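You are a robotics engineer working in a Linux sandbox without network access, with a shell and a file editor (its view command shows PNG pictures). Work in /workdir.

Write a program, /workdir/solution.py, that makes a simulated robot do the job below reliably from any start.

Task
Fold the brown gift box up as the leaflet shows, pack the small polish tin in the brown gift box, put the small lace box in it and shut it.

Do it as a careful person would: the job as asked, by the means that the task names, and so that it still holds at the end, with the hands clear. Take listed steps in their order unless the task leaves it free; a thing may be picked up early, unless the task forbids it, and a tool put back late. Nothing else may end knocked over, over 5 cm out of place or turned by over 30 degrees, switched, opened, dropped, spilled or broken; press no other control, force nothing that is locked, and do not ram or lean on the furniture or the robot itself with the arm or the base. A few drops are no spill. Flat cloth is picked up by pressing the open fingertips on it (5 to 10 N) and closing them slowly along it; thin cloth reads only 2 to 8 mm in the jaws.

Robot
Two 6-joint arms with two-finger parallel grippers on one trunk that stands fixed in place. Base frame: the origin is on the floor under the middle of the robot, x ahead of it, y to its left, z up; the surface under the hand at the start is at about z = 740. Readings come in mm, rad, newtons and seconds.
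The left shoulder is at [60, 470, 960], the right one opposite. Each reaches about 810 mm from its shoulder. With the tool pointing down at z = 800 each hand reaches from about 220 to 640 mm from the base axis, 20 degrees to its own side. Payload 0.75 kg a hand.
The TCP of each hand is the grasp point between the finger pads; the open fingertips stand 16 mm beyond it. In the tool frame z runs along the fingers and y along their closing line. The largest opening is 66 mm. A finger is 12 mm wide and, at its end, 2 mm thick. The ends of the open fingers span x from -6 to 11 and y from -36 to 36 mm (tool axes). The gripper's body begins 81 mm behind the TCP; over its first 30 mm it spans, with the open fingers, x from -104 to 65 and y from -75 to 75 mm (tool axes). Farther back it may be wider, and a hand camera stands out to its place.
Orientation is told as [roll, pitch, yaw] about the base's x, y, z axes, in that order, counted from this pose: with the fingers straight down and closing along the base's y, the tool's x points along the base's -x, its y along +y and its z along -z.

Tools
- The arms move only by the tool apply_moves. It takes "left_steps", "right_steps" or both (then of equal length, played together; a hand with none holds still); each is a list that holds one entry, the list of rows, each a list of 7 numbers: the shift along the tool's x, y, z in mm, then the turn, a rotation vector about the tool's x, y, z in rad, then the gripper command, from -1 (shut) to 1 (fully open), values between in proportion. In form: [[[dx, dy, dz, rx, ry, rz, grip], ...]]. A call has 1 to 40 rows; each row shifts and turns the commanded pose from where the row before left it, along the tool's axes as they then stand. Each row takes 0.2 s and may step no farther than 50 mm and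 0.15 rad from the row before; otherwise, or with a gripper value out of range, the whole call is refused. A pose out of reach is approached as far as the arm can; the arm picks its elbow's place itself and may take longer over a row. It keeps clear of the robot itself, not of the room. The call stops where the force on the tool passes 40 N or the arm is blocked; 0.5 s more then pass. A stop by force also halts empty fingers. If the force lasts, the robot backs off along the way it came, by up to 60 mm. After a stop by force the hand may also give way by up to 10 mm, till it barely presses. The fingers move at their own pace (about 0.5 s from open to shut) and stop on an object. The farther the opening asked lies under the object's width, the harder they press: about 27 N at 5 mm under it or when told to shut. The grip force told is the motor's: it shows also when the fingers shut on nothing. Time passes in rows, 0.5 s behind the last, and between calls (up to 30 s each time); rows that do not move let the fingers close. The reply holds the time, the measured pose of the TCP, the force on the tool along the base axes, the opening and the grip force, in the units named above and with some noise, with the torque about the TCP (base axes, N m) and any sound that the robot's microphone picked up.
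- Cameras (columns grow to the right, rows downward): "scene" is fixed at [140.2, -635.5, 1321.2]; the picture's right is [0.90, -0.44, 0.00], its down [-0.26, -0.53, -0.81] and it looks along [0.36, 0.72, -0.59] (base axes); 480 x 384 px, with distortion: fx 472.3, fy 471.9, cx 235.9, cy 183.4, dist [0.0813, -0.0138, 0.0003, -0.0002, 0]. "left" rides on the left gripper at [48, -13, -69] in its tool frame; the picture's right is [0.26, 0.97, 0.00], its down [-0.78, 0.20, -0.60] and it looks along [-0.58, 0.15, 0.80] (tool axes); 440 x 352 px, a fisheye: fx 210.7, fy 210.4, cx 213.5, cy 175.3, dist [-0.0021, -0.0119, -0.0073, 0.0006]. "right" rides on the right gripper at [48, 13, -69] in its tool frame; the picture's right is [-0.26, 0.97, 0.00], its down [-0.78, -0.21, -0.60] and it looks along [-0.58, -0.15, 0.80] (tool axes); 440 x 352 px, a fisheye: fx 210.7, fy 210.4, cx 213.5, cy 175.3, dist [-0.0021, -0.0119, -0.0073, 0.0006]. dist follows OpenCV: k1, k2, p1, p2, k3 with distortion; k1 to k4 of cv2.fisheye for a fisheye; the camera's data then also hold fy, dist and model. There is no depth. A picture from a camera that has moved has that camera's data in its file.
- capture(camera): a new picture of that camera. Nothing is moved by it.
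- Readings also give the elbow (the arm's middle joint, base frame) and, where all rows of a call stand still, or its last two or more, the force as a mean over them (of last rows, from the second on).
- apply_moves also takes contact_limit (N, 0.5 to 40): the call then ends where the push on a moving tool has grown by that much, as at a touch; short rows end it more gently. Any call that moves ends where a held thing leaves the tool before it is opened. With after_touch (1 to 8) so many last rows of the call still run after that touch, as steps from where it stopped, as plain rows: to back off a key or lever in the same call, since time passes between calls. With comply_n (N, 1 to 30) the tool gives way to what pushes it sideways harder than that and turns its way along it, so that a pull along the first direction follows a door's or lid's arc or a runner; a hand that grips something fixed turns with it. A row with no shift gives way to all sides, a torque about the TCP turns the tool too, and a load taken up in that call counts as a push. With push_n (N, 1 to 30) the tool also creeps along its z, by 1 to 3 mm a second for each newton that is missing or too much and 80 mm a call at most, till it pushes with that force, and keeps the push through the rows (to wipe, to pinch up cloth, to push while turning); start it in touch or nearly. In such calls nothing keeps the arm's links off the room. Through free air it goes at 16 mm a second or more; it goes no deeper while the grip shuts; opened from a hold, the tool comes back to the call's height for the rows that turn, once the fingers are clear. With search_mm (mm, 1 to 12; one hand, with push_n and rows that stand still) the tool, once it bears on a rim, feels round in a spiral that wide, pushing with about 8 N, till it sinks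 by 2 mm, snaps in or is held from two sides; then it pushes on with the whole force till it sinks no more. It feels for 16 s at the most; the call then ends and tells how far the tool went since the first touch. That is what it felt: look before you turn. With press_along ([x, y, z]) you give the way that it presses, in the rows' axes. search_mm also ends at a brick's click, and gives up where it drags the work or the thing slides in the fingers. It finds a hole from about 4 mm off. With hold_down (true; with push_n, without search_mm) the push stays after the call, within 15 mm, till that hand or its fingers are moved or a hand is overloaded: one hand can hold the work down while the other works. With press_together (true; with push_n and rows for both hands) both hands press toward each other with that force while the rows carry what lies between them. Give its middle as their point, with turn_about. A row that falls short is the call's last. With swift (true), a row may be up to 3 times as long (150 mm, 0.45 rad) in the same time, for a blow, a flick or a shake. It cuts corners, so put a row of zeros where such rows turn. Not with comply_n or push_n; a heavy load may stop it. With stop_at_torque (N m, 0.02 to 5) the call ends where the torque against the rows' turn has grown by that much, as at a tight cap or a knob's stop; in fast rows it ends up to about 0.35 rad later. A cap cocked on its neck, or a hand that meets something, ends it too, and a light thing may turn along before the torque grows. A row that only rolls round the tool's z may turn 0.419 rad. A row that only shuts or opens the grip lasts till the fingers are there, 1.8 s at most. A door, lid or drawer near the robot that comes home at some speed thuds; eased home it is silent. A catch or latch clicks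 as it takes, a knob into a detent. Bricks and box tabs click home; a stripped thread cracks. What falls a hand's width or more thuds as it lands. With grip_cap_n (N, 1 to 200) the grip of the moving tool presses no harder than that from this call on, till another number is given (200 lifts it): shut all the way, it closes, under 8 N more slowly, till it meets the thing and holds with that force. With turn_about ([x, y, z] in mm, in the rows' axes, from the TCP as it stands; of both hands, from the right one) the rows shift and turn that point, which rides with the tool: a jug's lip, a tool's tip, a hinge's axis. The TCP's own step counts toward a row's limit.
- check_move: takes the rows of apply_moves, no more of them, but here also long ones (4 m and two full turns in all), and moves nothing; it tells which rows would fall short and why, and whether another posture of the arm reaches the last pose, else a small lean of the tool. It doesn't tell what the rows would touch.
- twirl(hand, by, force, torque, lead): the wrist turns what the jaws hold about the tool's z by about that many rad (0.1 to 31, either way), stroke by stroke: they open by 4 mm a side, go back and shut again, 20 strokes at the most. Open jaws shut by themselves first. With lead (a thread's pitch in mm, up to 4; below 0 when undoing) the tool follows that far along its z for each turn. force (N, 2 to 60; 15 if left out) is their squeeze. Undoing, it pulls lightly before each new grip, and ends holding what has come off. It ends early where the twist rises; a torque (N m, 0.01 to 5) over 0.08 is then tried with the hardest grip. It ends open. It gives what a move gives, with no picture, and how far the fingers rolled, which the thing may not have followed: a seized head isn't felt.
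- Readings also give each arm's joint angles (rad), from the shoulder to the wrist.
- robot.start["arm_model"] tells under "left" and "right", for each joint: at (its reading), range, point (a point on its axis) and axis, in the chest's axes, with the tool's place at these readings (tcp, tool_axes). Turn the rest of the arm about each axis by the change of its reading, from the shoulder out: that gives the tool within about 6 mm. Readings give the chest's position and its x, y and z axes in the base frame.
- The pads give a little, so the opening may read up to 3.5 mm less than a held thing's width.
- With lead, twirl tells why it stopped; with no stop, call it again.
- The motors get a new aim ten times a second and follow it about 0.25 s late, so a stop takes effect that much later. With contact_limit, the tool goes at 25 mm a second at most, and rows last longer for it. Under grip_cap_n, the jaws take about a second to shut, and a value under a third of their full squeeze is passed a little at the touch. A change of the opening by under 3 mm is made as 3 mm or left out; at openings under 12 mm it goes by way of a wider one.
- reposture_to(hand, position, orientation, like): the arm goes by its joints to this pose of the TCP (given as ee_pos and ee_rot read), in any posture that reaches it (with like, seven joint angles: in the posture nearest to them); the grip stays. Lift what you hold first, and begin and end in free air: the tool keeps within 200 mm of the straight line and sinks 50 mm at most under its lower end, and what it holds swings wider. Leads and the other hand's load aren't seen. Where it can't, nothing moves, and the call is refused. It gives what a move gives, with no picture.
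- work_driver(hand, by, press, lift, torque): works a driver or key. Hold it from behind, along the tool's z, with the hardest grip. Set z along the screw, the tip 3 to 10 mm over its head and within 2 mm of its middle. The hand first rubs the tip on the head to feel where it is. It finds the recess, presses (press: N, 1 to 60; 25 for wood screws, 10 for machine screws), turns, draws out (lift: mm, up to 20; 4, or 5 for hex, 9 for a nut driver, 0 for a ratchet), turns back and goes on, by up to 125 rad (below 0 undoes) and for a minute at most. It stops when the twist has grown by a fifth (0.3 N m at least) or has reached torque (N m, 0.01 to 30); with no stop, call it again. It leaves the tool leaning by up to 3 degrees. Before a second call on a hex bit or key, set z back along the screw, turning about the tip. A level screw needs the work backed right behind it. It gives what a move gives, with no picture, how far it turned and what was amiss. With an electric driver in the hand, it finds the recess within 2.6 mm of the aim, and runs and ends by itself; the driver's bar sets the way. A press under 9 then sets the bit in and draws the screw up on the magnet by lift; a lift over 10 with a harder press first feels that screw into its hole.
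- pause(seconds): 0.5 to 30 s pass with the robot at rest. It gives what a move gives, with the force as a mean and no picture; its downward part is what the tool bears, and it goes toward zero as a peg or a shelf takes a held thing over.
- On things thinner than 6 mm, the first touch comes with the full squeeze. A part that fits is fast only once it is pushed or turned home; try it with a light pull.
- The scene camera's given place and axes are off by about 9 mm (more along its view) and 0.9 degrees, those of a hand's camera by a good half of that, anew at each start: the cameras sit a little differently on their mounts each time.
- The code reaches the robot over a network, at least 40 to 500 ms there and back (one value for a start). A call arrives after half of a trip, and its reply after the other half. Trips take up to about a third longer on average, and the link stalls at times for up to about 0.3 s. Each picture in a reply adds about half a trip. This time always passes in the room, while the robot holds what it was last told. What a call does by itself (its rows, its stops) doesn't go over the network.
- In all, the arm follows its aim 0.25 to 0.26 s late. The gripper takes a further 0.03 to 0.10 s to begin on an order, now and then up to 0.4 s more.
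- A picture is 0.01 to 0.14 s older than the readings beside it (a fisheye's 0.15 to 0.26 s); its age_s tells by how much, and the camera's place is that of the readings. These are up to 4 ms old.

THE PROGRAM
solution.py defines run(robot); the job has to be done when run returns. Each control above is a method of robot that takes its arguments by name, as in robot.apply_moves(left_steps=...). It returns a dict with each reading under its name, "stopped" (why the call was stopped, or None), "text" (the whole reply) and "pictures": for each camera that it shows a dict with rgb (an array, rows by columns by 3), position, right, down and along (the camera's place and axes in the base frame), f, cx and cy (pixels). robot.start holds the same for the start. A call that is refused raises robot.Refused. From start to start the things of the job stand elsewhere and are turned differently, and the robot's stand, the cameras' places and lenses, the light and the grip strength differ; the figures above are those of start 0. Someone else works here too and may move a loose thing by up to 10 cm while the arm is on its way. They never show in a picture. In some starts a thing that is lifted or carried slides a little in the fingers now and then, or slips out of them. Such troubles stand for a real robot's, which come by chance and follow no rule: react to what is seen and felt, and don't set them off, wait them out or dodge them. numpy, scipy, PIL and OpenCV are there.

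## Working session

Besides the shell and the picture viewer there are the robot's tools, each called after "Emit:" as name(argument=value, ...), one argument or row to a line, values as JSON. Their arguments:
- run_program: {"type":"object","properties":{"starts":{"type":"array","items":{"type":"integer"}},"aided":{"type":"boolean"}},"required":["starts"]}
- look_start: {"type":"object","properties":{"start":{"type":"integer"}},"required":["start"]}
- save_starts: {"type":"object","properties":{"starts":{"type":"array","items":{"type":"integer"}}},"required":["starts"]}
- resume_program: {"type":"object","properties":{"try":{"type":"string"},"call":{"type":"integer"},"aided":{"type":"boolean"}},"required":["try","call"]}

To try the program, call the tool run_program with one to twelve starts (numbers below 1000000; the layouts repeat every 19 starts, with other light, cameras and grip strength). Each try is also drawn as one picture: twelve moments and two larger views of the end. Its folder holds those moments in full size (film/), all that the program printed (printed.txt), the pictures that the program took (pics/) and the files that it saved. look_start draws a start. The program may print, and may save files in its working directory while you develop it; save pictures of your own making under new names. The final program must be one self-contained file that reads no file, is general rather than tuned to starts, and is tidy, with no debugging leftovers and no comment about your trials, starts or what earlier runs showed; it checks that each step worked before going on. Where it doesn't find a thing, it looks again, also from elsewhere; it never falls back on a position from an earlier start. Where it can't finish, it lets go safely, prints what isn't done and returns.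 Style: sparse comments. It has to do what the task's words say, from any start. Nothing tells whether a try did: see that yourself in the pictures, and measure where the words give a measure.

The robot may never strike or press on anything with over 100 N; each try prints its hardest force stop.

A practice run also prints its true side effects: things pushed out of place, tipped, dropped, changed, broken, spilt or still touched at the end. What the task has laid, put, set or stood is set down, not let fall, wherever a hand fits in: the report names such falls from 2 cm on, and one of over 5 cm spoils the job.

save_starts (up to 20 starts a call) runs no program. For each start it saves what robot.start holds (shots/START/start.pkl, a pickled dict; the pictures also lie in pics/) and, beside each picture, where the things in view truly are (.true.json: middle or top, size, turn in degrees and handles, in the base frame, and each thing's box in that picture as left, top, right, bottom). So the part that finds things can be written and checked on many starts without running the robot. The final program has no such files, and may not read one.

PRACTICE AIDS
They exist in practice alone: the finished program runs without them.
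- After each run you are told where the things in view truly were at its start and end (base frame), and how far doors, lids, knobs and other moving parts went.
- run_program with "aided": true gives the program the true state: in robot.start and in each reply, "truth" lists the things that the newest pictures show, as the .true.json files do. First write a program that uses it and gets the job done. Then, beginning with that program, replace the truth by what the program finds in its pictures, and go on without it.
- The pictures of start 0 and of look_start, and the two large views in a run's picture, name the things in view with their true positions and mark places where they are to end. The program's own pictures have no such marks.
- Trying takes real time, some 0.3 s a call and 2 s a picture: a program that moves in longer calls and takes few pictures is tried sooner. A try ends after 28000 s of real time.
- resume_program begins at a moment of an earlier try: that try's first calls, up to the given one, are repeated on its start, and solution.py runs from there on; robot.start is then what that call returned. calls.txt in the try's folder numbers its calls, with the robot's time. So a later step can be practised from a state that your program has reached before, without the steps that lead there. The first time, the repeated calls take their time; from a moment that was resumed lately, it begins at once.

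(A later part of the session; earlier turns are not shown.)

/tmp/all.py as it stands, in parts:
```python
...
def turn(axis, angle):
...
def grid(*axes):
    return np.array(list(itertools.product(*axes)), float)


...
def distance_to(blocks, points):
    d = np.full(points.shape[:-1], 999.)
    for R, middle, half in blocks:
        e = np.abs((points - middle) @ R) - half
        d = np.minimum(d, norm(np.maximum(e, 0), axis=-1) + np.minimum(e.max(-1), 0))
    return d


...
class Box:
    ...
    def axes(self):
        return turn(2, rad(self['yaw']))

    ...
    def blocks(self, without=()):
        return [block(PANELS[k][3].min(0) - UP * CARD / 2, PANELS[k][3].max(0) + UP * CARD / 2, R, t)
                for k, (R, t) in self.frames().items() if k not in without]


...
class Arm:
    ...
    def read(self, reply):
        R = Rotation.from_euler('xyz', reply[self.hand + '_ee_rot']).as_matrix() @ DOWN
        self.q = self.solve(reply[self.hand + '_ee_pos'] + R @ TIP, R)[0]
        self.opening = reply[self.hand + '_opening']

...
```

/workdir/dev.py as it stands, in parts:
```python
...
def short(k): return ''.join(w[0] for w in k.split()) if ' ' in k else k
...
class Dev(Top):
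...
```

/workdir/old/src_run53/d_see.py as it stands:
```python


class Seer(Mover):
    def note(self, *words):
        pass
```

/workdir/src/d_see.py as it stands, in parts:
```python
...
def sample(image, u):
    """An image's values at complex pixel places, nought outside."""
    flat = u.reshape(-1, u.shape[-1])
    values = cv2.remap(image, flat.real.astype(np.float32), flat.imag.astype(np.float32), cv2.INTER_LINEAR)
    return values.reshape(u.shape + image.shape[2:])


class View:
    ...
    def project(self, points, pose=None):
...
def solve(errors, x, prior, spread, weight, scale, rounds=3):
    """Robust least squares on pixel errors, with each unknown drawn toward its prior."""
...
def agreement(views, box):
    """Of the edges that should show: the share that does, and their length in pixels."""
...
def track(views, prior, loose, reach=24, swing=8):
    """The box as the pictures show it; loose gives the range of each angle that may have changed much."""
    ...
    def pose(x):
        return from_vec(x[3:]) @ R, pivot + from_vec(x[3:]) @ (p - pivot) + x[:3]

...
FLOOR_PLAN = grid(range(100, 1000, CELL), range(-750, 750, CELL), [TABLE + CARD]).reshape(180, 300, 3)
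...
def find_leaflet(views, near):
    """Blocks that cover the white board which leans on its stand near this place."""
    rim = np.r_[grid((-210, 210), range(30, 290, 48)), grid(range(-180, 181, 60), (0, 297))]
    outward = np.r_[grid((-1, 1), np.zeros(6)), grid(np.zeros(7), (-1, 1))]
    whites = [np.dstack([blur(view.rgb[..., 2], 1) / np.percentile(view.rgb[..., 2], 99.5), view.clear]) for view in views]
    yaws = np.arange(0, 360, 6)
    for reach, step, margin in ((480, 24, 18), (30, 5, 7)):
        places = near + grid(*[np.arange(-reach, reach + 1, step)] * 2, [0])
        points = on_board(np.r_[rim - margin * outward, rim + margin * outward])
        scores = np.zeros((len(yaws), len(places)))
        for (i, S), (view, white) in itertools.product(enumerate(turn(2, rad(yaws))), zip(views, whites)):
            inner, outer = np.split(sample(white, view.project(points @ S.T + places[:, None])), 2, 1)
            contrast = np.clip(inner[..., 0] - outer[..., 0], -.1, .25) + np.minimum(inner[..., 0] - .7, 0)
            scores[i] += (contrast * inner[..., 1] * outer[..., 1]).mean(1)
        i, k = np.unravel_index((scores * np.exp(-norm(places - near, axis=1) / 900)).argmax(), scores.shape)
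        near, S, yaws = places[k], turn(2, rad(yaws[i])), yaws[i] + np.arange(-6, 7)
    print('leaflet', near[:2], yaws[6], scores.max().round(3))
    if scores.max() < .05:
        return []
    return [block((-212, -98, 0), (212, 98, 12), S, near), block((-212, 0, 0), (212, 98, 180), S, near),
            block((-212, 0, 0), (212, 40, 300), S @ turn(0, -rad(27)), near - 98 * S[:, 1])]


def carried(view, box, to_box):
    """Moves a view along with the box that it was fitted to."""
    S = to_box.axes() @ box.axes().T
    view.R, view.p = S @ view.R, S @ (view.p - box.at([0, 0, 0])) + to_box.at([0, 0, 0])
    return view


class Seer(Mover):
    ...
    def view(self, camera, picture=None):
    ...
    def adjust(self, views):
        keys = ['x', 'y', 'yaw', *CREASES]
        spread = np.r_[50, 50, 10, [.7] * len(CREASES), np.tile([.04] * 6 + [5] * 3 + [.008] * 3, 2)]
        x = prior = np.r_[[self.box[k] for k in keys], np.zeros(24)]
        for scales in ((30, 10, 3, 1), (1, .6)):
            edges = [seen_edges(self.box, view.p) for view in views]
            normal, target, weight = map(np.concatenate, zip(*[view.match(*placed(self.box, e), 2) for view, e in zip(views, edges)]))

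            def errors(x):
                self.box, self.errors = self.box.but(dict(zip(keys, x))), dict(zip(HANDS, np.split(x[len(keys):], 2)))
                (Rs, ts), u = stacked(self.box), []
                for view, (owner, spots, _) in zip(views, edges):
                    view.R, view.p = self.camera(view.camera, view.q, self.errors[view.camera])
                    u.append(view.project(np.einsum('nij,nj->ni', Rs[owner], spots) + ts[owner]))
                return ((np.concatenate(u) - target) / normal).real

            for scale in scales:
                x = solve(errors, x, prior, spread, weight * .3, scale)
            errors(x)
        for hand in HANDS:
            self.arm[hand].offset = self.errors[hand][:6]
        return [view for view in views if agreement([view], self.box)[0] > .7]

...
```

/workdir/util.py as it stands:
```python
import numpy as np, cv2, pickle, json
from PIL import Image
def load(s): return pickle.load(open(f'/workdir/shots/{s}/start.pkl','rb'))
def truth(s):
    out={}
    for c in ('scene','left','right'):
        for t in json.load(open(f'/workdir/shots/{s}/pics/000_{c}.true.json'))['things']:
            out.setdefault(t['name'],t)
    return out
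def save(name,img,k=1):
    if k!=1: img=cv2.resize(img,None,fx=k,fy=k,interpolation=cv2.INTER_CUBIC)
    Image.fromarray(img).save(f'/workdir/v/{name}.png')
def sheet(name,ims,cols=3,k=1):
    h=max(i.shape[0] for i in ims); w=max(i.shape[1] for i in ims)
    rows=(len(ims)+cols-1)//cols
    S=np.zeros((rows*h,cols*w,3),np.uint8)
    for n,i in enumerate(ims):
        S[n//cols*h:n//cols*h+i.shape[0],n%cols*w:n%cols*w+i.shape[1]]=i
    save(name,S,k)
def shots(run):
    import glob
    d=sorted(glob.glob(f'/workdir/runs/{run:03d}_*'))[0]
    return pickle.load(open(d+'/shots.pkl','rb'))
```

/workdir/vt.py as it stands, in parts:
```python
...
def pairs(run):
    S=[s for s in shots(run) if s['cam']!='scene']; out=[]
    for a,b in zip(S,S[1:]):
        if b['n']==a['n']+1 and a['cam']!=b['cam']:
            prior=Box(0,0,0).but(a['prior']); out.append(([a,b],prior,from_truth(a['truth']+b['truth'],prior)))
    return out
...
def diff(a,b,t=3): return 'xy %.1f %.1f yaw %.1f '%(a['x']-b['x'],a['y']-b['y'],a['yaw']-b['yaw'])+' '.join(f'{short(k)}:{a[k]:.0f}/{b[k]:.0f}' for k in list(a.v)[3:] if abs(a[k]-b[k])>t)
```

```bash
cd /workdir; for d in $(ls -d runs/* | tail -4); do echo $d; cat $d/log.txt; done
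```

```text
runs/054_start0
16 views x=395.8 y=29.9 yaw=174.6 131s
left [0.67, 0.01, 0.35, -2.02, -1.28, 3.13] [-8.   3.8  2.9] [-0.32, -0.09, -0.14]
right [-0.11, 0.15, -0.23, 0.07, -0.06, -0.12] [-4.8  2.3  1.9] [-0.26, 0.29, -0.02]
37 cal Re[ 0.   1.7 -2. ] | x=395.0 y=29.3 yaw=174.6
== cal1 call 37
16 views x=395.7 y=29.7 yaw=174.6 235s
left [0.69, 0.03, 0.34, -2.03, -1.29, 3.2] [-7.9  4.   3.3] [-0.31, -0.11, -0.14]
right [-0.12, 0.15, -0.21, 0.06, -0.07, -0.16] [-4.5  2.2  2.2] [-0.32, 0.2, -0.02]
71 cal Le[ 1.6 -1.4  3.2] | x=395.0 y=29.3 yaw=174.6
== cal2 call 71
runs/054_start13
16 views x=486.4 y=23.5 yaw=180.1 129s
left [-0.07, 0.18, -0.05, 0.99, -0.51, 4.71] [ 4.1 -1.2  0.1] [0.3, -0.17, -0.19]
right [0.63, -0.13, 0.37, -0.8, 0.44, 3.17] [ 0.8 -3.3 -2.4] [-0.3, 0.09, -0.1]
36 cal Le[ 0.4  3.5 -4.3] | x=486.2 y=26.4 yaw=180.7
== cal1 call 36
16 views x=486.2 y=24.4 yaw=180.3 235s
left [-0.14, 0.29, -0.11, 1.01, -0.48, 4.74] [ 4.2 -1.4 -0.1] [0.25, -0.17, -0.19]
right [0.58, -0.17, 0.39, -0.81, 0.4, 3.32] [ 0.7 -3.4 -1.6] [-0.33, 0.09, -0.11]
70 cal Le[-0.7  0.3 10.6] | x=486.2 y=26.4 yaw=180.7
== cal2 call 70
runs/054_start2
16 views x=459.0 y=46.2 yaw=150.1 124s
left [-0.62, 0.05, 0.23, -0.07, 0.21, -0.94] [-2.6  0.3 -0.5] [-0.28, -0.11, 0.04]
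right [0.01, -0.12, 0.02, -1.86, -1.8, 0.95] [-2.4  3.4 -1.7] [-0.07, 0.03, -0.07]
36 cal Le[-0.8  0.4  8.2] | x=456.1 y=41.7 yaw=149.7
== cal1 call 36
16 views x=458.8 y=45.9 yaw=150.1 231s
left [-0.58, 0.18, 0.09, -0.08, 0.26, -0.89] [-2.4  0.7 -0.7] [-0.25, -0.12, 0.03]
right [-0.0, -0.09, 0.07, -1.86, -1.87, 0.97] [-2.8  3.9 -2.1] [0.04, 0.09, -0.07]
70 cal Le[-0.3 -0.8  9. ] Re[-0.1  1.6 -1.5] | x=456.1 y=41.7 yaw=149.7
== cal2 call 70
runs/054_start8
16 views x=417.5 y=-238.6 yaw=142.9 131s
left [0.63, 0.54, -0.36, -1.82, -0.37, 4.53] [ 0.2 -1.9  2.1] [0.1, 0.11, -0.17]
right [0.15, -0.05, 0.27, -0.52, -0.43, 1.4] [ 1.2 -0.1 -3.3] [-0.26, 0.29, -0.05]
36 cal Le[ 0.1 -2.3  9.5] | x=417.9 y=-239.2 yaw=142.9
== cal1 call 36
16 views x=417.4 y=-237.5 yaw=142.9 239s
left [0.6, 0.38, -0.08, -1.8, -0.42, 4.53] [ 0.1 -1.9  1.9] [0.11, 0.12, -0.17]
right [-0.03, 0.08, 0.1, -0.5, -0.35, 1.21] [ 1.3  0.3 -3.2] [-0.2, 0.24, -0.05]
70 cal Le[ 1.6 -1.6  9.4] Re[-0.6  1.  -3. ] | x=417.9 y=-239.2 yaw=142.9
== cal2 call 70
```

```bash
cd /workdir
cat >> vt.py <<'E'
def offline(d,mark):
    d='/workdir/runs/'+d; st,n=pickle.loads(pickle.load(open(d+'/marks.pkl','rb'))[mark]); j=Dev.__new__(Dev); j.__dict__.update(st)
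    return j,pickle.load(open(d+'/shots.pkl','rb'))
E
sed -i 's/np.tile(\[.04\] \* 6 + \[5\] \* 3/np.tile([.01, .01, .01, .035, .035, .06] + [5] * 3/' src/d_see.py
cat > t.py <<'E'
from vt import *
ims=[]
for n in (0,2,8,13):
    a,S=offline('054_start%d'%n,'cal1'); b,_=offline('054_start%d'%n,'cal2'); rng=np.random.default_rng(0)
    for h in HANDS:
        c=rng.uniform((-180,0,-180,-100,-100),(180,48,180,100,200),(3000,5)); R=aim(c[:,0],c[:,1],0,c[:,2]); p=a.box.at(np.c_[c[:,3:],0*c[:,0]]); q,sp=a.arm[h].solve(p,R)[:2]
        E=np.array([b.box.axes().T@(b.arm[h].pose(x-a.arm[h].offset+b.arm[h].offset)[0]-b.box.at([0,0,0]))-y for x,y in zip(q[sp>0][:100],np.c_[c[:,3:],0*c[:,0]][sp>0])])
        print(n,h,'mean',E.mean(0),'sd',E.std(0))
    V=[a.view(s['cam'],s['pic']) for s in S[:16]]
    acc=np.zeros(FLOOR_PLAN.shape[:2]+(4,),np.float32)
    for v in V:
        u=v.project(FLOOR_PLAN-[0,0,2.8]); w=sample(v.clear,u)/(norm(FLOOR_PLAN-v.p,axis=-1)/300)**4
        pts=v.project(a.box.at(grid(range(-70,71,10),range(-150,230,10),[3]))); ok=sample(v.clear,pts)>.9
        h0,l0,y0=[np.median(sample(im,pts)[ok]) for im in (v.hue,v.light,v.yellow)]
        acc+=np.dstack([sample(v.hue,u)-h0,sample(v.light,u)-l0,sample(v.yellow,u)-y0,0*w+1])*w[...,None]
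    m=acc[...,:3]/(acc[...,3:]+1e-3)
    gray=lambda a:np.dstack([np.clip(a*255,0,255).astype(np.uint8)]*3)[::-1,::-1]
    ims+=[gray(m[...,0]*4+.7),gray(m[...,1]*.8+.7),gray(m[...,2]*2.5+.7)]
sheet('a',ims,3,1.5)
E
python3 t.py
```

```text
0 left mean [ 0.1 -0.1 -0.2] sd [0. 0. 0.]
0 right mean [ 0.1 -0.2 -0.1] sd [0.  0.1 0. ]
2 left mean [-0.  -0.  -0.6] sd [0.2 0.1 0.1]
2 right mean [ 0.2 -0.2 -0.5] sd [0.1 0.1 0. ]
8 left mean [-0.3  0.2  0. ] sd [0.1 0.  0. ]
8 right mean [ 0.1 -0.1 -0.3] sd [0.3 0.2 0.1]
13 left mean [-0.6  0.3 -0.8] sd [0.1 0.1 0.1]
13 right mean [0.3 0.4 0.3] sd [0.1 0.1 0.1]
```

View /workdir/v/a.png

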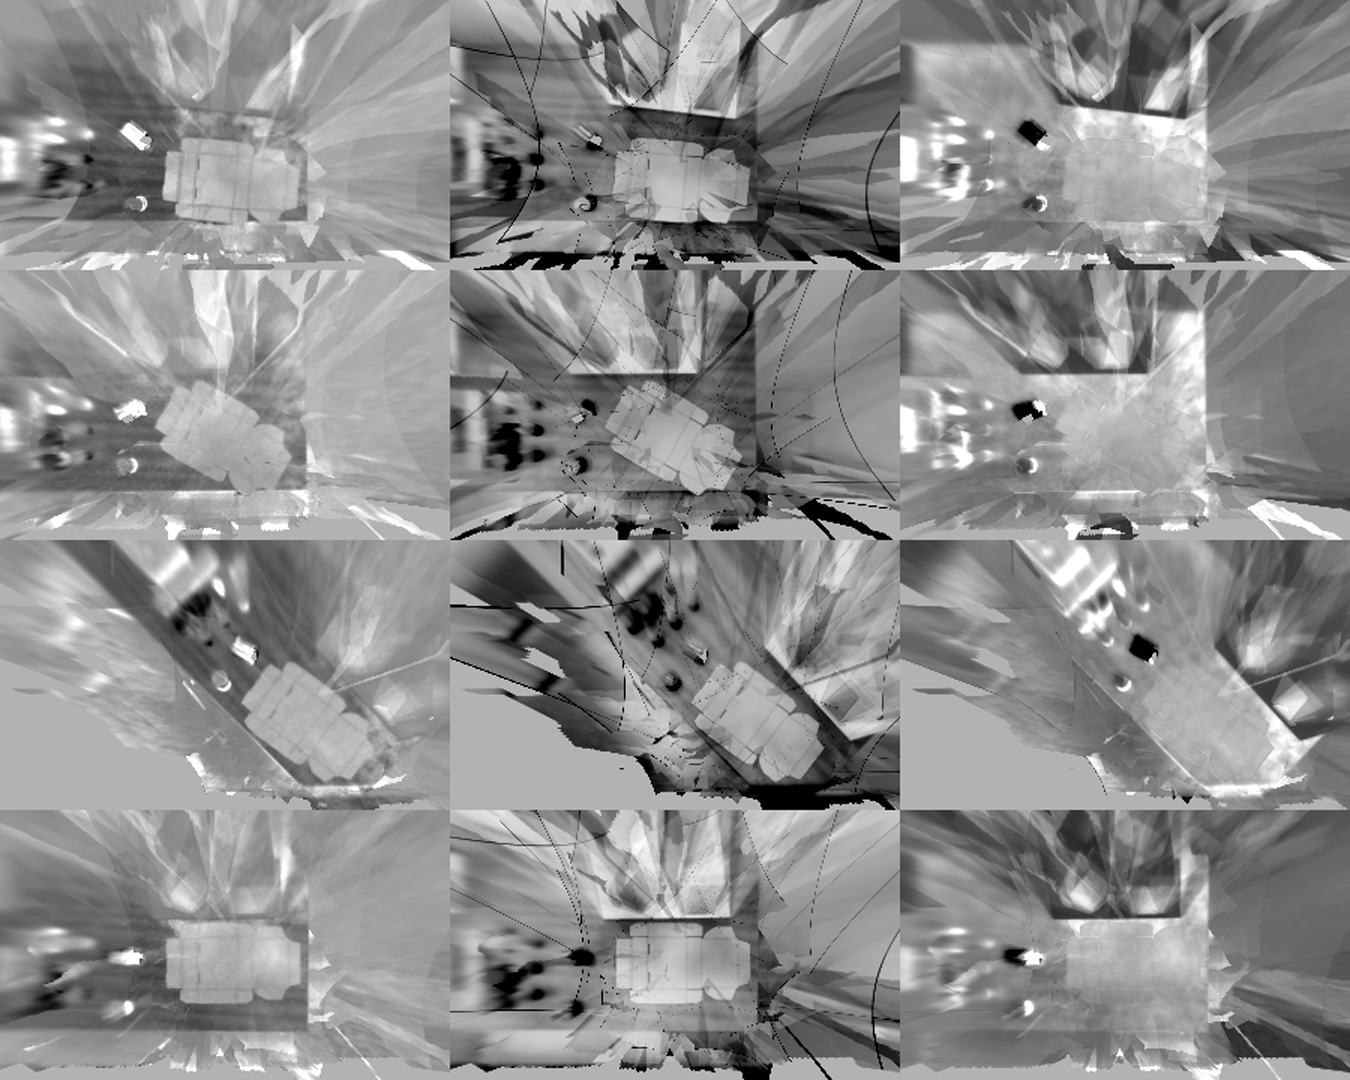

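```bash
cd /workdir; cat > t.py <<'E'
from vt import *
from util import truth
ims=[]
for n in (0,2,8,13):
    a,S=offline('054_start%d'%n,'cal2'); T=truth(n)
    V=[a.view(s['cam'],s['pic']) for s in S[:-1]]
    for k,z in (('small polish tin',759),('small lace box',758)):
        c=np.r_[T[k]['centre'][:2],z]; G=(grid(range(-55,55),range(-55,55),[0])+c).reshape(110,110,3)
        W=sorted([v for v in V if abs(v.project(c)-215-175j)<190],key=lambda v:norm(v.p-c))
        ims+=[sample(np.asarray(v.picture['rgb']),v.project(G)) for v in (W*4)[:4]]
sheet('a',ims,8,1.7)
E
python3 t.py
```

```text
(no output)
```

View /workdir/v/a.png

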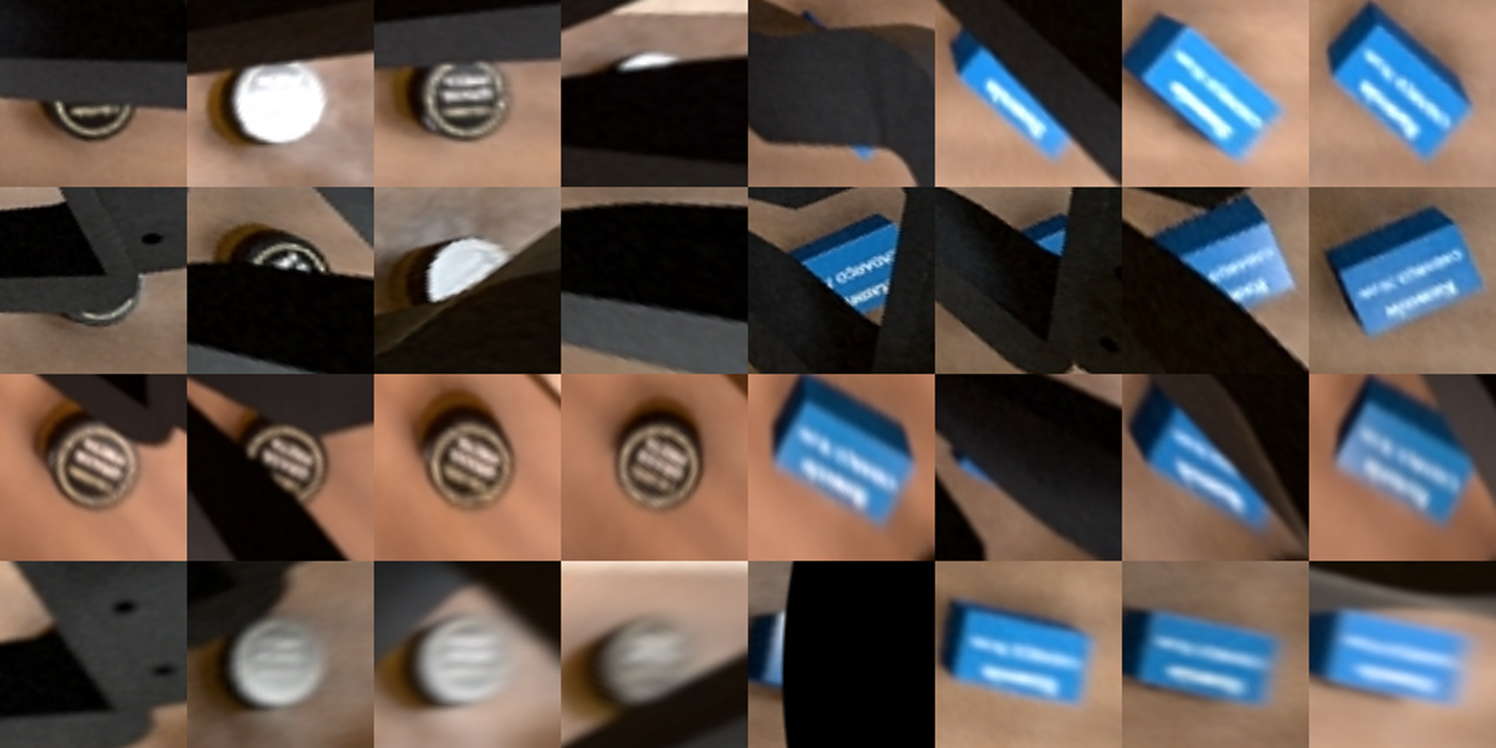

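```bash
cd /workdir; python3 - <<'E'
s=open('src/d_see.py').read()
i=s.index('def carried(')
s=s[:i]+'''def find_edges_of_table(views, box, fixtures):
    """The table's near edge and its end, each as outward normal and offset."""
    places = box.at([0, 0, 0]) + grid(*[np.arange(-480, 481, 4)] * 2, [0]).reshape(241, 241, 3)
    slope, count = 0, 1
    for view in views:
        u = view.project(places)
        seen = cv2.erode(sample(view.clear, u), np.ones((3, 3))) * (norm(places - view.p, axis=-1) < 650)
        slope += np.clip(np.gradient(sample(view.yellow - view.hue, u)), -.04, .04) * seen
        count += seen
    slope *= (distance_to(box.blocks(), places) > 8) * (distance_to(fixtures[1:], places) > 30) / count
    normals = turn(2, rad(np.arange(360)))[:, :, 0]
    lines = np.array([np.bincount(np.int32((places - places[120, 120]) @ n / 4 + 200.5).ravel(),
                                  -(slope[0] * n[0] + slope[1] * n[1]).ravel(), 400)[215:300] for n in normals])
    near = (lines.max(1) * (normals[:, 0] < -.3)).argmax()
    end = max((near + 90) % 360, near - 90, key=lambda i: lines[i].max())
    print('table', [(i, lines[i].argmax() * 4 + 60, lines[i].max().round(2)) for i in (near, end, (end + 180) % 360)])
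    return [(normals[i], normals[i] @ places[120, 120] + 60 + 4 * lines[i].argmax()) for i in (near, end) if lines[i].max() > .3]


ROUND = turn(2, rad(np.arange(0, 360, 20)))[:, :, 0]
SHAPES = {'tin': (27 * ROUND, ROUND, 19.),
          'lace box': (np.r_[grid((-37.5, 37.5), (-14, 0, 14), [0]), grid(range(-30, 31, 12), (-21, 21), [0])],
                       np.r_[grid((-1, 1), [0] * 3, [0]), grid([0] * 6, (-1, 1), [0])], 18.)}


def find_thing(views, name, near, reach):
    """The middle of the foot of the tin or the lace box, its axes, and each picture's support for them."""
    rim, outward, height = SHAPES[name]
    masks = []
    for view in views:
        warmth = view.rgb[..., 0] - view.rgb[..., 2]
        brown = max(np.percentile(warmth, 80), 30)
        masks.append(np.clip(1.6 - abs(warmth) / brown * 2, 0, 1) if name == 'tin' else np.clip(-warmth / 30, 0, 1))
    origin, yaws = near, np.arange(0, 1 if name == 'tin' else 180, 20)
    for reach, step, margin in ((reach, 7, 6), (7, 1, 2.5)):
        places = near + grid(*[np.arange(-reach, reach + 1, step)] * 2, [0])
        scores = np.zeros((len(yaws), len(places), len(views)))
        for (i, S), (k, view) in itertools.product(enumerate(turn(2, rad(yaws))), enumerate(views)):
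            normals = outward @ S.T
            points = places[:, None] + rim @ S.T + ((view.p - places) @ normals.T < 27)[..., None] * height * UP
            inner, outer = (sample(masks[k], view.project(points + m * normals)) for m in (-margin, margin))
            scores[i, :, k] = (inner * (1 - outer)).mean(1)
        i, k = np.unravel_index(((scores ** 3).sum(2) / (1 + norm(places - origin, axis=1) / 500)).argmax(), scores.shape[:2])
        near, S, yaws = places[k], turn(2, rad(yaws[i])), yaws[i] + np.arange(-15, 16, 1.5) * (len(yaws) > 1)
    return near, S, scores[i, k]


'''+s[i:]
s=s.replace("yaws[i] + np.arange(-15, 16, 1.5) * (len(yaws) > 1)","yaws[i] + np.arange(-15, 16, 1.5) if len(yaws) > 1 else yaws")
open('src/d_see.py','w').write(s)
E
cat > t.py <<'E'
from vt import *
from util import truth
ims=[]
for n in (0,2,8,13):
    a,S=offline('054_start%d'%n,'cal2'); T=truth(n)
    for part in (S[:16],S[16:32],S[32:34]):
        V=[a.view(s['cam'],s['pic']) for s in part]; t=time.time()
        if len(V)>2: print(n,find_edges_of_table(V,a.box,a.fixtures),'%.1fs'%(time.time()-t))
        for k,name in (('small polish tin','tin'),('small lace box','lace box')):
            t=time.time(); p,R,sc=find_thing(V,name,a.box.at([0,0,0]),420)
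            print('  ',name,(p-T[k]['centre'])[:2],'%.0f'%((deg(np.arctan2(R[1,0],R[0,0]))-T[k]['yaw']+90)%180-90),np.sort(sc)[::-1][:5].round(2).tolist(),'%.1fs'%(time.time()-t))
E
python3 t.py
```

```text
table [(np.int64(180), np.int64(136), np.float64(2.57)), (np.int64(270), np.int64(304), np.float64(3.57)), (np.int64(90), np.int64(264), np.float64(0.35))]
0 [(array([-1.,  0.,  0.]), np.float64(-259.73678981881744)), (array([-0., -1.,  0.]), np.float64(274.2737420018257))] 0.3s
   tin [ 309.7 -468.3] 86 [0.29, 0.29, 0.25, 0.25, 0.24] 0.4s
   lace box [ 0.7 -0.3] 0 [0.96, 0.81, 0.73, 0.73, 0.7] 3.1s
table [(np.int64(179), np.int64(140), np.float64(2.42)), (np.int64(269), np.int64(304), np.float64(3.37)), (np.int64(89), np.int64(252), np.float64(0.15))]
0 [(array([-1.,  0.,  0.]), np.float64(-255.1577224524902)), (array([-0., -1.,  0.]), np.float64(267.3717101567974))] 0.3s
   tin [ 310.7 -470.3] 86 [0.38, 0.27, 0.27, 0.26, 0.26] 0.5s
   lace box [0.7 0.7] 0 [0.92, 0.91, 0.87, 0.83, 0.77] 3.1s
   tin [353.7 -92.3] 86 [0.27, 0.26] 0.1s
   lace box [0.7 0.7] -2 [0.97, 0.75] 0.4s
table [(np.int64(181), np.int64(192), np.float64(2.13)), (np.int64(271), np.int64(320), np.float64(3.94)), (np.int64(91), np.int64(272), np.float64(0.17))]
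2 [(array([-1., -0.,  0.]), np.float64(-267.55941020283007)), (array([ 0., -1.,  0.]), np.float64(282.1157579767011))] 0.3s
   tin [184.8 -23.1] 52 [0.4, 0.38, 0.37, 0.35, 0.35] 0.3s
   lace box [-1.2  6.9] -0 [0.86, 0.62, 0.6, 0.54, 0.47] 2.9s
table [(np.int64(180), np.int64(200), np.float64(2.56)), (np.int64(270), np.int64(316), np.float64(4.36)), (np.int64(90), np.int64(236), np.float64(0.13))]
2 [(array([-1.,  0.,  0.]), np.float64(-258.82824588937115)), (array([-0., -1.,  0.]), np.float64(270.1011103213197))] 0.3s
   tin [185.8 -23.1] 52 [0.38, 0.37, 0.35, 0.35, 0.35] 0.4s
   lace box [-1.2  6.9] 1 [0.94, 0.83, 0.64, 0.64, 0.54] 2.9s
   tin [186.8 -22.1] 52 [0.38, 0.33] 0.1s
   lace box [0.8 5.9] -0 [0.97, 0.41] 0.4s
table [(np.int64(135), np.int64(160), np.float64(3.82)), (np.int64(225), np.int64(352), np.float64(1.84)), (np.int64(45), np.int64(380), np.float64(1.12))]
8 [(array([-0.7,  0.7,  0. ]), np.float64(-303.10028128393753)), (array([-0.7, -0.7,  0. ]), np.float64(224.78185376739006))] 0.3s
   tin [ 92.4 -87.5] -65 [0.42, 0.39, 0.37, 0.37, 0.36] 0.3s
   lace box [-0.6  2.5] 0 [0.96, 0.77, 0.58, 0.55, 0.55] 2.8s
table [(np.int64(135), np.int64(160), np.float64(5.34)), (np.int64(225), np.int64(352), np.float64(2.26)), (np.int64(45), np.int64(380), np.float64(1.13))]
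8 [(array([-0.7,  0.7,  0. ]), np.float64(-303.10028128393753)), (array([-0.7, -0.7,  0. ]), np.float64(224.78185376739006))] 0.3s
   tin [ 92.4 -88.5] -65 [0.42, 0.41, 0.4, 0.39, 0.38] 0.4s
   lace box [0.4 3.5] 0 [0.76, 0.64, 0.55, 0.54, 0.49] 2.9s
   tin [ 92.4 -88.5] -65 [0.39, 0.37] 0.0s
   lace box [2.4 4.5] 0 [0.62, 0.43] 0.4s
table [(np.int64(180), np.int64(224), np.float64(3.38)), (np.int64(270), np.int64(300), np.float64(3.17)), (np.int64(90), np.int64(308), np.float64(0.37))]
13 [(array([-1.,  0.,  0.]), np.float64(-262.23720250211215)), (array([-0., -1.,  0.]), np.float64(275.6280316164685))] 0.3s
   tin [ 329.2 -490.6] -89 [0.33, 0.26, 0.26, 0.26, 0.24] 0.5s
   lace box [1.2 0.4] 0 [0.6, 0.57, 0.52, 0.39, 0.22] 3.0s
table [(np.int64(179), np.int64(228), np.float64(3.34)), (np.int64(269), np.int64(300), np.float64(3.34)), (np.int64(89), np.int64(304), np.float64(0.3))]
13 [(array([-1.,  0.,  0.]), np.float64(-257.73779672312236)), (array([-0., -1.,  0.]), np.float64(267.1457343023071))] 0.3s
   tin [ 329.2 -491.6] -89 [0.28, 0.28, 0.27, 0.26, 0.25] 0.3s
   lace box [ 2.2 -0.6] 0 [0.89, 0.86, 0.81, 0.71, 0.66] 2.9s
   tin [ 328.2 -490.6] -89 [0.27, 0.26] 0.0s
   lace box [ 3.2 -1.6] 0 [0.97, 0.0] 0.4s
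```

```bash
cd /workdir; python3 - <<'E'
s=open('src/d_see.py').read()
a=s.index('ROUND = '); b=s.index('def find_thing')
s=s[:a]+'''ROUND = turn(2, rad(np.arange(0, 180, 20)))[:, :, 0]
# Half of each thing's rim, the normals there, and its height.
SHAPES = {'tin': (27 * ROUND, ROUND, 19.),
          'lace box': (np.r_[grid([37.5], (-14, 0, 14), [0]), grid(range(-30, 31, 12), [21], [0])], np.eye(3)[[0] * 3 + [1] * 6], 18.)}


'''+s[b:]
s=s.replace("    rim, outward, height = SHAPES[name]\n    masks","    rim, outward, height = SHAPES[name]\n    rim, outward = np.r_[rim, -rim], np.r_[outward, -outward]\n    masks")
s=s.replace("scores[i, :, k] = (inner * (1 - outer)).mean(1)","scores[i, :, k] = np.minimum(*np.split(inner * (1 - outer), 2, 1)).mean(1)")
s=s.replace("    print('table', [(i, lines[i].argmax() * 4 + 60, lines[i].max().round(2)) for i in (near, end, (end + 180) % 360)])\n","").replace("lines[i].max() > .3]","lines[i].max() > .8]")
s=s.replace("    print('leaflet', near[:2], yaws[6], scores.max().round(3))\n","")
open('src/d_see.py','w').write(s)
E
sed -i '/find_edges_of_table/d; s/,(.small lace box.,.lace box.))/,)/' t.py; python3 t.py
```

```text
   tin [-150.3  131.7] 86 [0.17, 0.13, 0.05, 0.05, 0.03] 0.4s
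   tin [ 20.7 -99.3] 86 [0.13, 0.04, 0.01, 0.01, 0.01] 0.3s
   tin [ 147.7 -584.3] 86 [0.22, 0.22] 0.1s
   tin [0.8 7.9] 52 [0.3, 0.17, 0.1, 0.05, 0.05] 0.3s
   tin [ -31.2 -517.1] 52 [0.22, 0.0, 0.0, 0.0, 0.0] 0.4s
   tin [188.8 -27.1] 52 [0.2, 0.17] 0.1s
   tin [ 90.4 -90.5] -65 [0.25, 0.24, 0.24, 0.24, 0.19] 0.3s
   tin [ 91.4 -89.5] -65 [0.25, 0.24, 0.24, 0.24, 0.21] 0.3s
   tin [ 93.4 -87.5] -65 [0.21, 0.17] 0.1s
   tin [  33.2 -211.6] -89 [0.3, 0.01, 0.0, 0.0, 0.0] 0.3s
   tin [ -97.8 -224.6] -89 [0.25, 0.22, 0.18, 0.15, 0.05] 0.4s
   tin [234.2 108.4] -89 [0.17, 0.0] 0.1s
```

```bash
cd /workdir; cat > t2.py <<'E'
from vt import *
from util import truth
ims=[]
for n in (0,2,8,13):
    a,S=offline('054_start%d'%n,'cal2'); T=truth(n)
    V=[a.view(s['cam'],s['pic']) for s in S[:-1]]
    c=np.r_[T['small polish tin']['centre'][:2],759]; G=(grid(range(-55,55),range(-55,55),[0])+c).reshape(110,110,3)
    W=sorted([v for v in V if abs(v.project(c)-215-175j)<190 and sample(v.clear,v.project(c+45*np.r_[ROUND,-ROUND])).mean()>.7],key=lambda v:norm(v.p-c))
    for v in (W*4)[:4]:
        im=sample(v.rgb,v.project(G)); w=im[...,0]-im[...,2]
        ims+=[im.astype(np.uint8),np.dstack([np.clip(w*2.5,0,255).astype(np.uint8)]*3)]
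sheet('a',ims,8,1.7)
E
python3 t2.py
```

```text
(no output)
```

View /workdir/v/a.png

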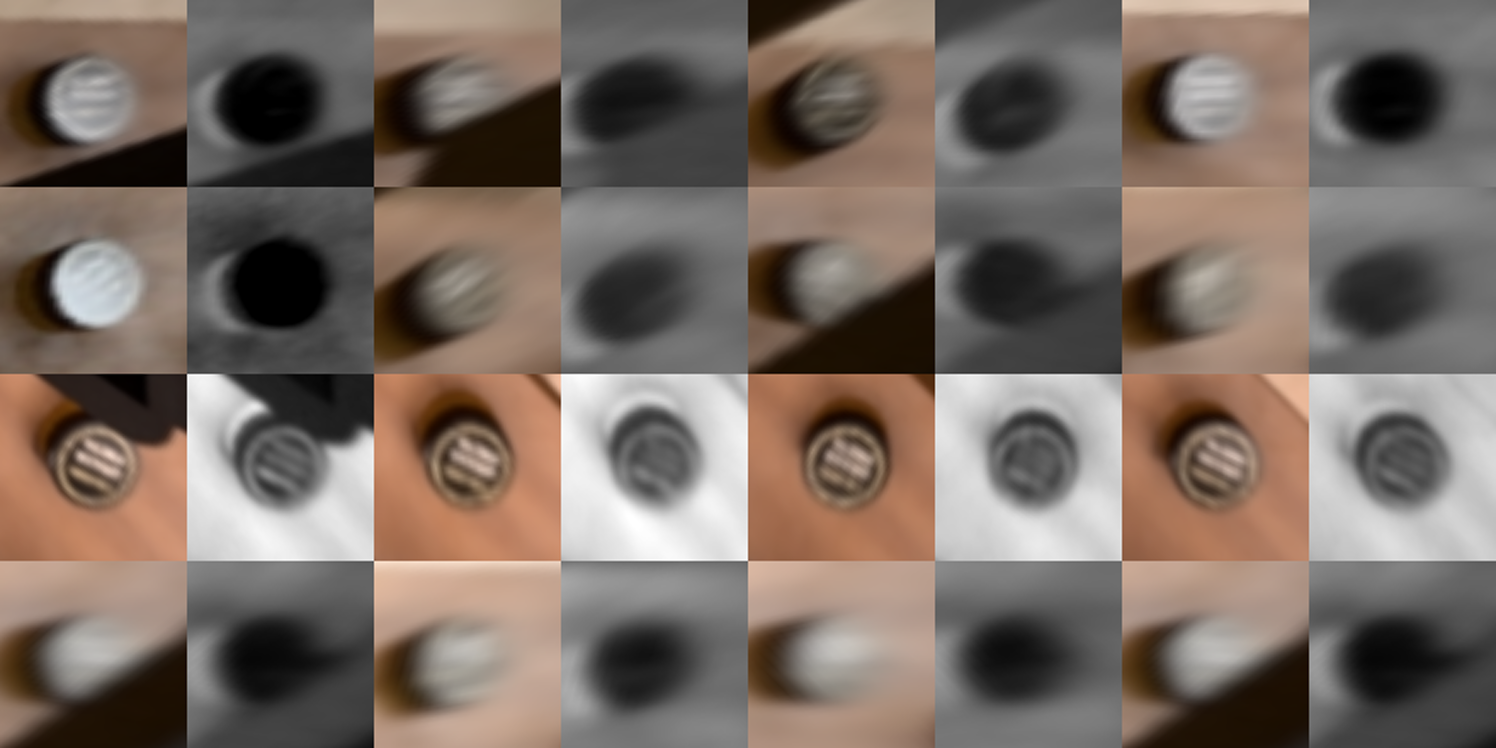

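```bash
cd /workdir; python3 - <<'E'
s=open('src/d_see.py').read()
a=s.index('    masks = []\n'); b=s.index('    origin, yaws = near')
s=s[:a]+'''    warmth = [view.rgb[..., 0] - view.rgb[..., 2] for view in views]
    masks = [np.log(abs(w) / 12 + 1) * 1.6 if name == 'tin' else np.clip(w, -60, 0) / 35 for w in warmth]
'''+s[b:]
s=s.replace("np.split(inner * (1 - outer), 2, 1)","np.split(np.tanh(outer - inner), 2, 1)").replace("((reach, 7, 6), (7, 1, 2.5))","((reach, 7, 9), (7, 1, 4))")
s=s.replace("((scores ** 3).sum(2) /","((np.maximum(scores, 0) ** 3).sum(2) /")
open('src/d_see.py','w').write(s)
E
sed -i "s/(('small polish tin','tin'),)/(('small polish tin','tin'),('small lace box','lace box'))/" t.py; python3 t.py
```

```text
   tin [0.7 8.7] 86 [0.22, 0.19, 0.11, 0.04, 0.01] 0.4s
   lace box [ 0.7 -0.3] -1 [0.93, 0.83, 0.79, 0.74, 0.65] 3.3s
   tin [ 332.7 -235.3] 86 [0.49, 0.29, 0.24, 0.15, 0.13] 0.3s
   lace box [-0.3 -0.3] 0 [0.91, 0.89, 0.88, 0.85, 0.82] 3.0s
   tin [ 349.7 -108.3] 86 [0.23, 0.19] 0.1s
   lace box [0.7 0.7] -2 [0.93, 0.77] 0.4s
   tin [1.8 6.9] 52 [0.5, 0.07, 0.0, 0.0, 0.0] 0.4s
   lace box [-1.2  7.9] -0 [0.86, 0.7, 0.49, 0.45, 0.44] 3.1s
   tin [326.8   4.9] 52 [0.28, 0.26, 0.25, 0.21, 0.19] 0.3s
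   lace box [-1.2  5.9] 1 [0.9, 0.87, 0.67, 0.62, 0.61] 3.0s
   tin [ 325.8 -146.1] 52 [0.32, -0.08] 0.0s
   lace box [-0.2  5.9] 1 [0.93, 0.49] 0.4s
   tin [0.4 3.5] -65 [0.37, 0.15, 0.02, 0.0, 0.0] 0.3s
   lace box [-0.6  2.5] 0 [0.93, 0.73, 0.71, 0.58, 0.58] 3.0s
   tin [1.4 6.5] -65 [0.39, 0.2, 0.03, 0.0, 0.0] 0.3s
   lace box [-0.6  2.5] 0 [0.7, 0.68, 0.61, 0.55, 0.55] 3.0s
   tin [257.4 -11.5] -65 [0.44, -0.31] 0.1s
   lace box [2.4 3.5] 0 [0.66, 0.11] 0.4s
   tin [ 335.2 -499.6] -89 [0.44, 0.22, 0.19, 0.18, 0.14] 0.3s
   lace box [1.2 3.4] -1 [0.62, 0.6, 0.52, 0.06, 0.0] 2.9s
   tin [ 327.2 -271.6] -89 [0.49, 0.12, 0.12, 0.07, 0.06] 0.3s
   lace box [2.2 0.4] 0 [0.9, 0.84, 0.79, 0.73, 0.64] 2.9s
   tin [ 352.2 -507.6] -89 [0.32, 0.03] 0.0s
   lace box [ 3.2 -0.6] 0 [0.93, 0.0] 0.4s
```

```bash
cd /workdir; python3 - <<'E'
s=open('src/d_see.py').read()
s=s.replace("def find_thing(views, name, near, reach):","def find_thing(views, name, near, reach, blocks=(), rims=()):")
s=s.replace("""        scores = np.zeros((len(yaws), len(places), len(views)))
""","""        places = places[inside(rims, places) > 0]
        scores = np.zeros((len(yaws), len(places), len(views)))
        shows = [distance_to(blocks, places + (view.p - places) * np.linspace(.02, .8, 8)[:, None, None]).min(0) > 18 for view in views]
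""").replace("2, 1)).mean(1)\n        i, k = np.unravel_index(((np.max","2, 1)).mean(1) * shows[k]\n        i, k = np.unravel_index(((np.max")
s=s.replace("ROUND = turn","""def inside(rims, points):
    return np.min([limit - points @ normal for normal, limit in rims] + [999 + 0 * points[..., 0]], 0)


ROUND = turn""")
open('src/d_see.py','w').write(s)
E
sed -i "s/a.box.at(\[0,0,0\]),420)/a.box.at([0,0,0]),420,a.fixtures[1:],rims)/; s/^        V=\[a.view(s\['cam'\],s\['pic'\]) for s in part\]; t=time.time()/&\n        if len(V)>2: rims=find_edges_of_table(V,a.box,a.fixtures)/" t.py; python3 t.py
```

```text
   tin [0.7 8.7] 86 [0.22, 0.19, 0.11, 0.04, 0.01] 0.5s
   lace box [ 0.7 -0.3] -1 [0.93, 0.83, 0.79, 0.74, 0.65] 2.5s
   tin [ 95.7 -86.3] 86 [0.46, 0.01, 0.0, 0.0, -0.0] 0.4s
   lace box [-0.3 -0.3] 0 [0.91, 0.89, 0.88, 0.85, 0.82] 1.7s
   tin [   3.7 -413.3] 86 [0.2, -0.03] 0.1s
   lace box [0.7 0.7] -2 [0.93, 0.77] 0.2s
   tin [1.8 6.9] 52 [0.5, 0.07, 0.0, 0.0, 0.0] 0.4s
   lace box [-1.2  7.9] -0 [0.86, 0.7, 0.49, 0.45, 0.44] 1.9s
   tin [ -28.2 -511.1] 52 [0.42, 0.07, 0.0, 0.0, -0.02] 0.5s
   lace box [-1.2  5.9] 1 [0.9, 0.87, 0.67, 0.62, 0.61] 2.1s
   tin [  72.8 -456.1] 52 [0.2, -0.03] 0.1s
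   lace box [-0.2  5.9] 1 [0.93, 0.49] 0.3s
   tin [0.4 3.5] -65 [0.37, 0.15, 0.02, 0.0, 0.0] 0.5s
   lace box [-0.6  2.5] 0 [0.93, 0.73, 0.71, 0.58, 0.58] 2.1s
   tin [1.4 6.5] -65 [0.39, 0.2, 0.03, 0.0, 0.0] 0.5s
   lace box [-0.6  2.5] 0 [0.7, 0.68, 0.61, 0.55, 0.55] 2.0s
   tin [257.4 -11.5] -65 [0.44, -0.31] 0.1s
   lace box [2.4 3.5] 0 [0.66, 0.11] 0.3s
   tin [  88.2 -176.6] -89 [0.4, 0.02, 0.0, 0.0, 0.0] 0.4s
   lace box [1.2 3.4] -1 [0.62, 0.6, 0.52, 0.06, 0.0] 1.9s
   tin [242.2 -43.6] -89 [0.4, 0.0, 0.0, 0.0, 0.0] 0.4s
   lace box [2.2 0.4] 0 [0.9, 0.84, 0.79, 0.73, 0.64] 1.9s
   tin [ 155.2 -519.6] -89 [0.24, -0.04] 0.1s
   lace box [ 3.2 -0.6] 0 [0.93, 0.0] 0.3s
```

```bash
cd /workdir; python3 - <<'E'
s=open('vt.py').read()
s+='''
J0=offline('054_start0','cal1')[0]
def view0(s): return J0.view(s['cam'],s['pic'])
'''
open('vt.py','w').write(s)
E
cat > t.py <<'E'
from vt import *
for run in (43,45,46,50,52,53):
    for sh,prior,tb in pairs(run):
        V=[view0(s) for s in sh]; t=time.time()
        loose={k:(min(prior[k],tb[k])-25,max(prior[k],tb[k])+25) for k in CREASES if abs(prior[k]-tb[k])>4}
        b=track(V,prior,loose)
        print(run,sh[0]['n'],'agree %.2f %d'%agreement(V,b),'true %.2f'%agreement(V,tb)[0],'prior %.2f'%agreement(V,prior)[0],diff(b,tb,2),'|',*[f'{short(k)}:{b[k]:.0f}/{tb[k]:.0f}' for k in loose])
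E
python3 t.py
```

```text
43 57 agree 0.71 1930 true 0.69 prior 0.24 xy -0.9 1.7 yaw 0.5  | lid:18/16 lbe:-18/-16
43 82 agree 0.72 2312 true 0.77 prior 0.38 xy -0.9 0.9 yaw 0.3 rs:62/95 rfe:-37/-40 rbe:-58/-40 | rs:62/95 rfe:-37/-40 rbe:-58/-40
43 101 agree 0.75 2329 true 0.72 prior 0.62 xy 0.0 0.8 yaw 0.2  | rs:89/88
43 119 agree 0.75 2402 true 0.74 prior 0.26 xy -0.1 0.9 yaw 0.2 z:0/5 bw:-1/-6 lid:15/17 | bw:-1/-6 lbe:52/54
45 98 agree 0.75 2366 true 0.72 prior 0.60 xy -0.3 1.0 yaw 0.2 rs:90/88 | rs:90/88
45 113 agree 0.70 2378 true 0.66 prior 0.50 xy -0.7 1.4 yaw 0.4 lbe:90/92 |
45 122 agree 0.75 2490 true 0.76 prior 0.62 xy 0.3 0.6 yaw -0.0  | lfe:-18/-16
45 137 agree 0.76 2503 true 0.75 prior 0.72 xy 0.1 0.0 yaw 0.1  |
45 152 agree 0.78 2556 true 0.77 prior 0.55 xy 0.1 0.1 yaw -0.1 rs:90/88 |
45 176 agree 0.73 2947 true 0.71 prior 0.59 xy 0.1 -0.1 yaw 0.2 iw:-1/1 rs:91/88 |
45 203 agree 0.79 2582 true 0.78 prior 0.51 xy 0.2 -0.2 yaw 0.0 rfe:92/90 lfe:92/90 |
45 212 agree 0.85 2489 true 0.78 prior 0.63 xy 0.1 0.3 yaw -0.0 wt:91/88 ls:88/90 |
45 234 agree 0.79 2834 true 0.74 prior 0.52 xy 0.2 0.5 yaw -0.1 rlw:69/103 | rlw:69/103
45 256 agree 0.79 2932 true 0.76 prior 0.50 xy 0.4 0.7 yaw 0.1 lf:107/104 | lf:107/104
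46 265 agree 0.71 3081 true 0.69 prior 0.65 xy 1.0 0.5 yaw 0.1  |
46 285 agree 0.76 3218 true 0.74 prior 0.42 xy 0.6 0.8 yaw -0.4 llw:98/100 | llw:98/100
50 251 agree 0.80 2961 true 0.75 prior 0.61 xy 0.8 1.2 yaw -0.1 iw:90/92 | lf:36/38
50 260 agree 0.76 3194 true 0.76 prior 0.64 xy 1.2 0.6 yaw 0.0  |
50 279 agree 0.76 3520 true 0.77 prior 0.39 xy 0.7 0.5 yaw -0.1  |
50 300 agree 0.71 2307 true 0.79 prior 0.64 xy -0.7 0.8 yaw -0.1 lf:39/36 |
50 329 agree 0.32 1929 true 0.76 prior 0.22 xy -32.7 -68.1 yaw 0.3 bw:90/49 lid:65/27 lf:54/36 | bw:90/49 lid:65/27 lf:54/36
52 279 agree 0.76 3477 true 0.78 prior 0.41 xy 0.9 0.8 yaw -0.1 llw:94/96 | llw:94/96
52 301 agree 0.59 2288 true 0.80 prior 0.31 xy -1.7 2.0 yaw -0.1 bw:48/45 rs:93/90 |
52 329 agree 0.48 1984 true 0.71 prior 0.22 xy 9.7 13.3 yaw -1.0 bw:95/52 lid:86/51 lf:73/37 rbe:93/90 lbe:92/89 | bw:95/52 lid:86/51 lf:73/37
53 329 agree 0.76 1988 true 0.76 prior 0.62 xy -1.1 -2.8 yaw -1.1 bw:90/88 lid:92/94 lf:88/85 rs:93/90 ls:94/90 | lid:92/94
```

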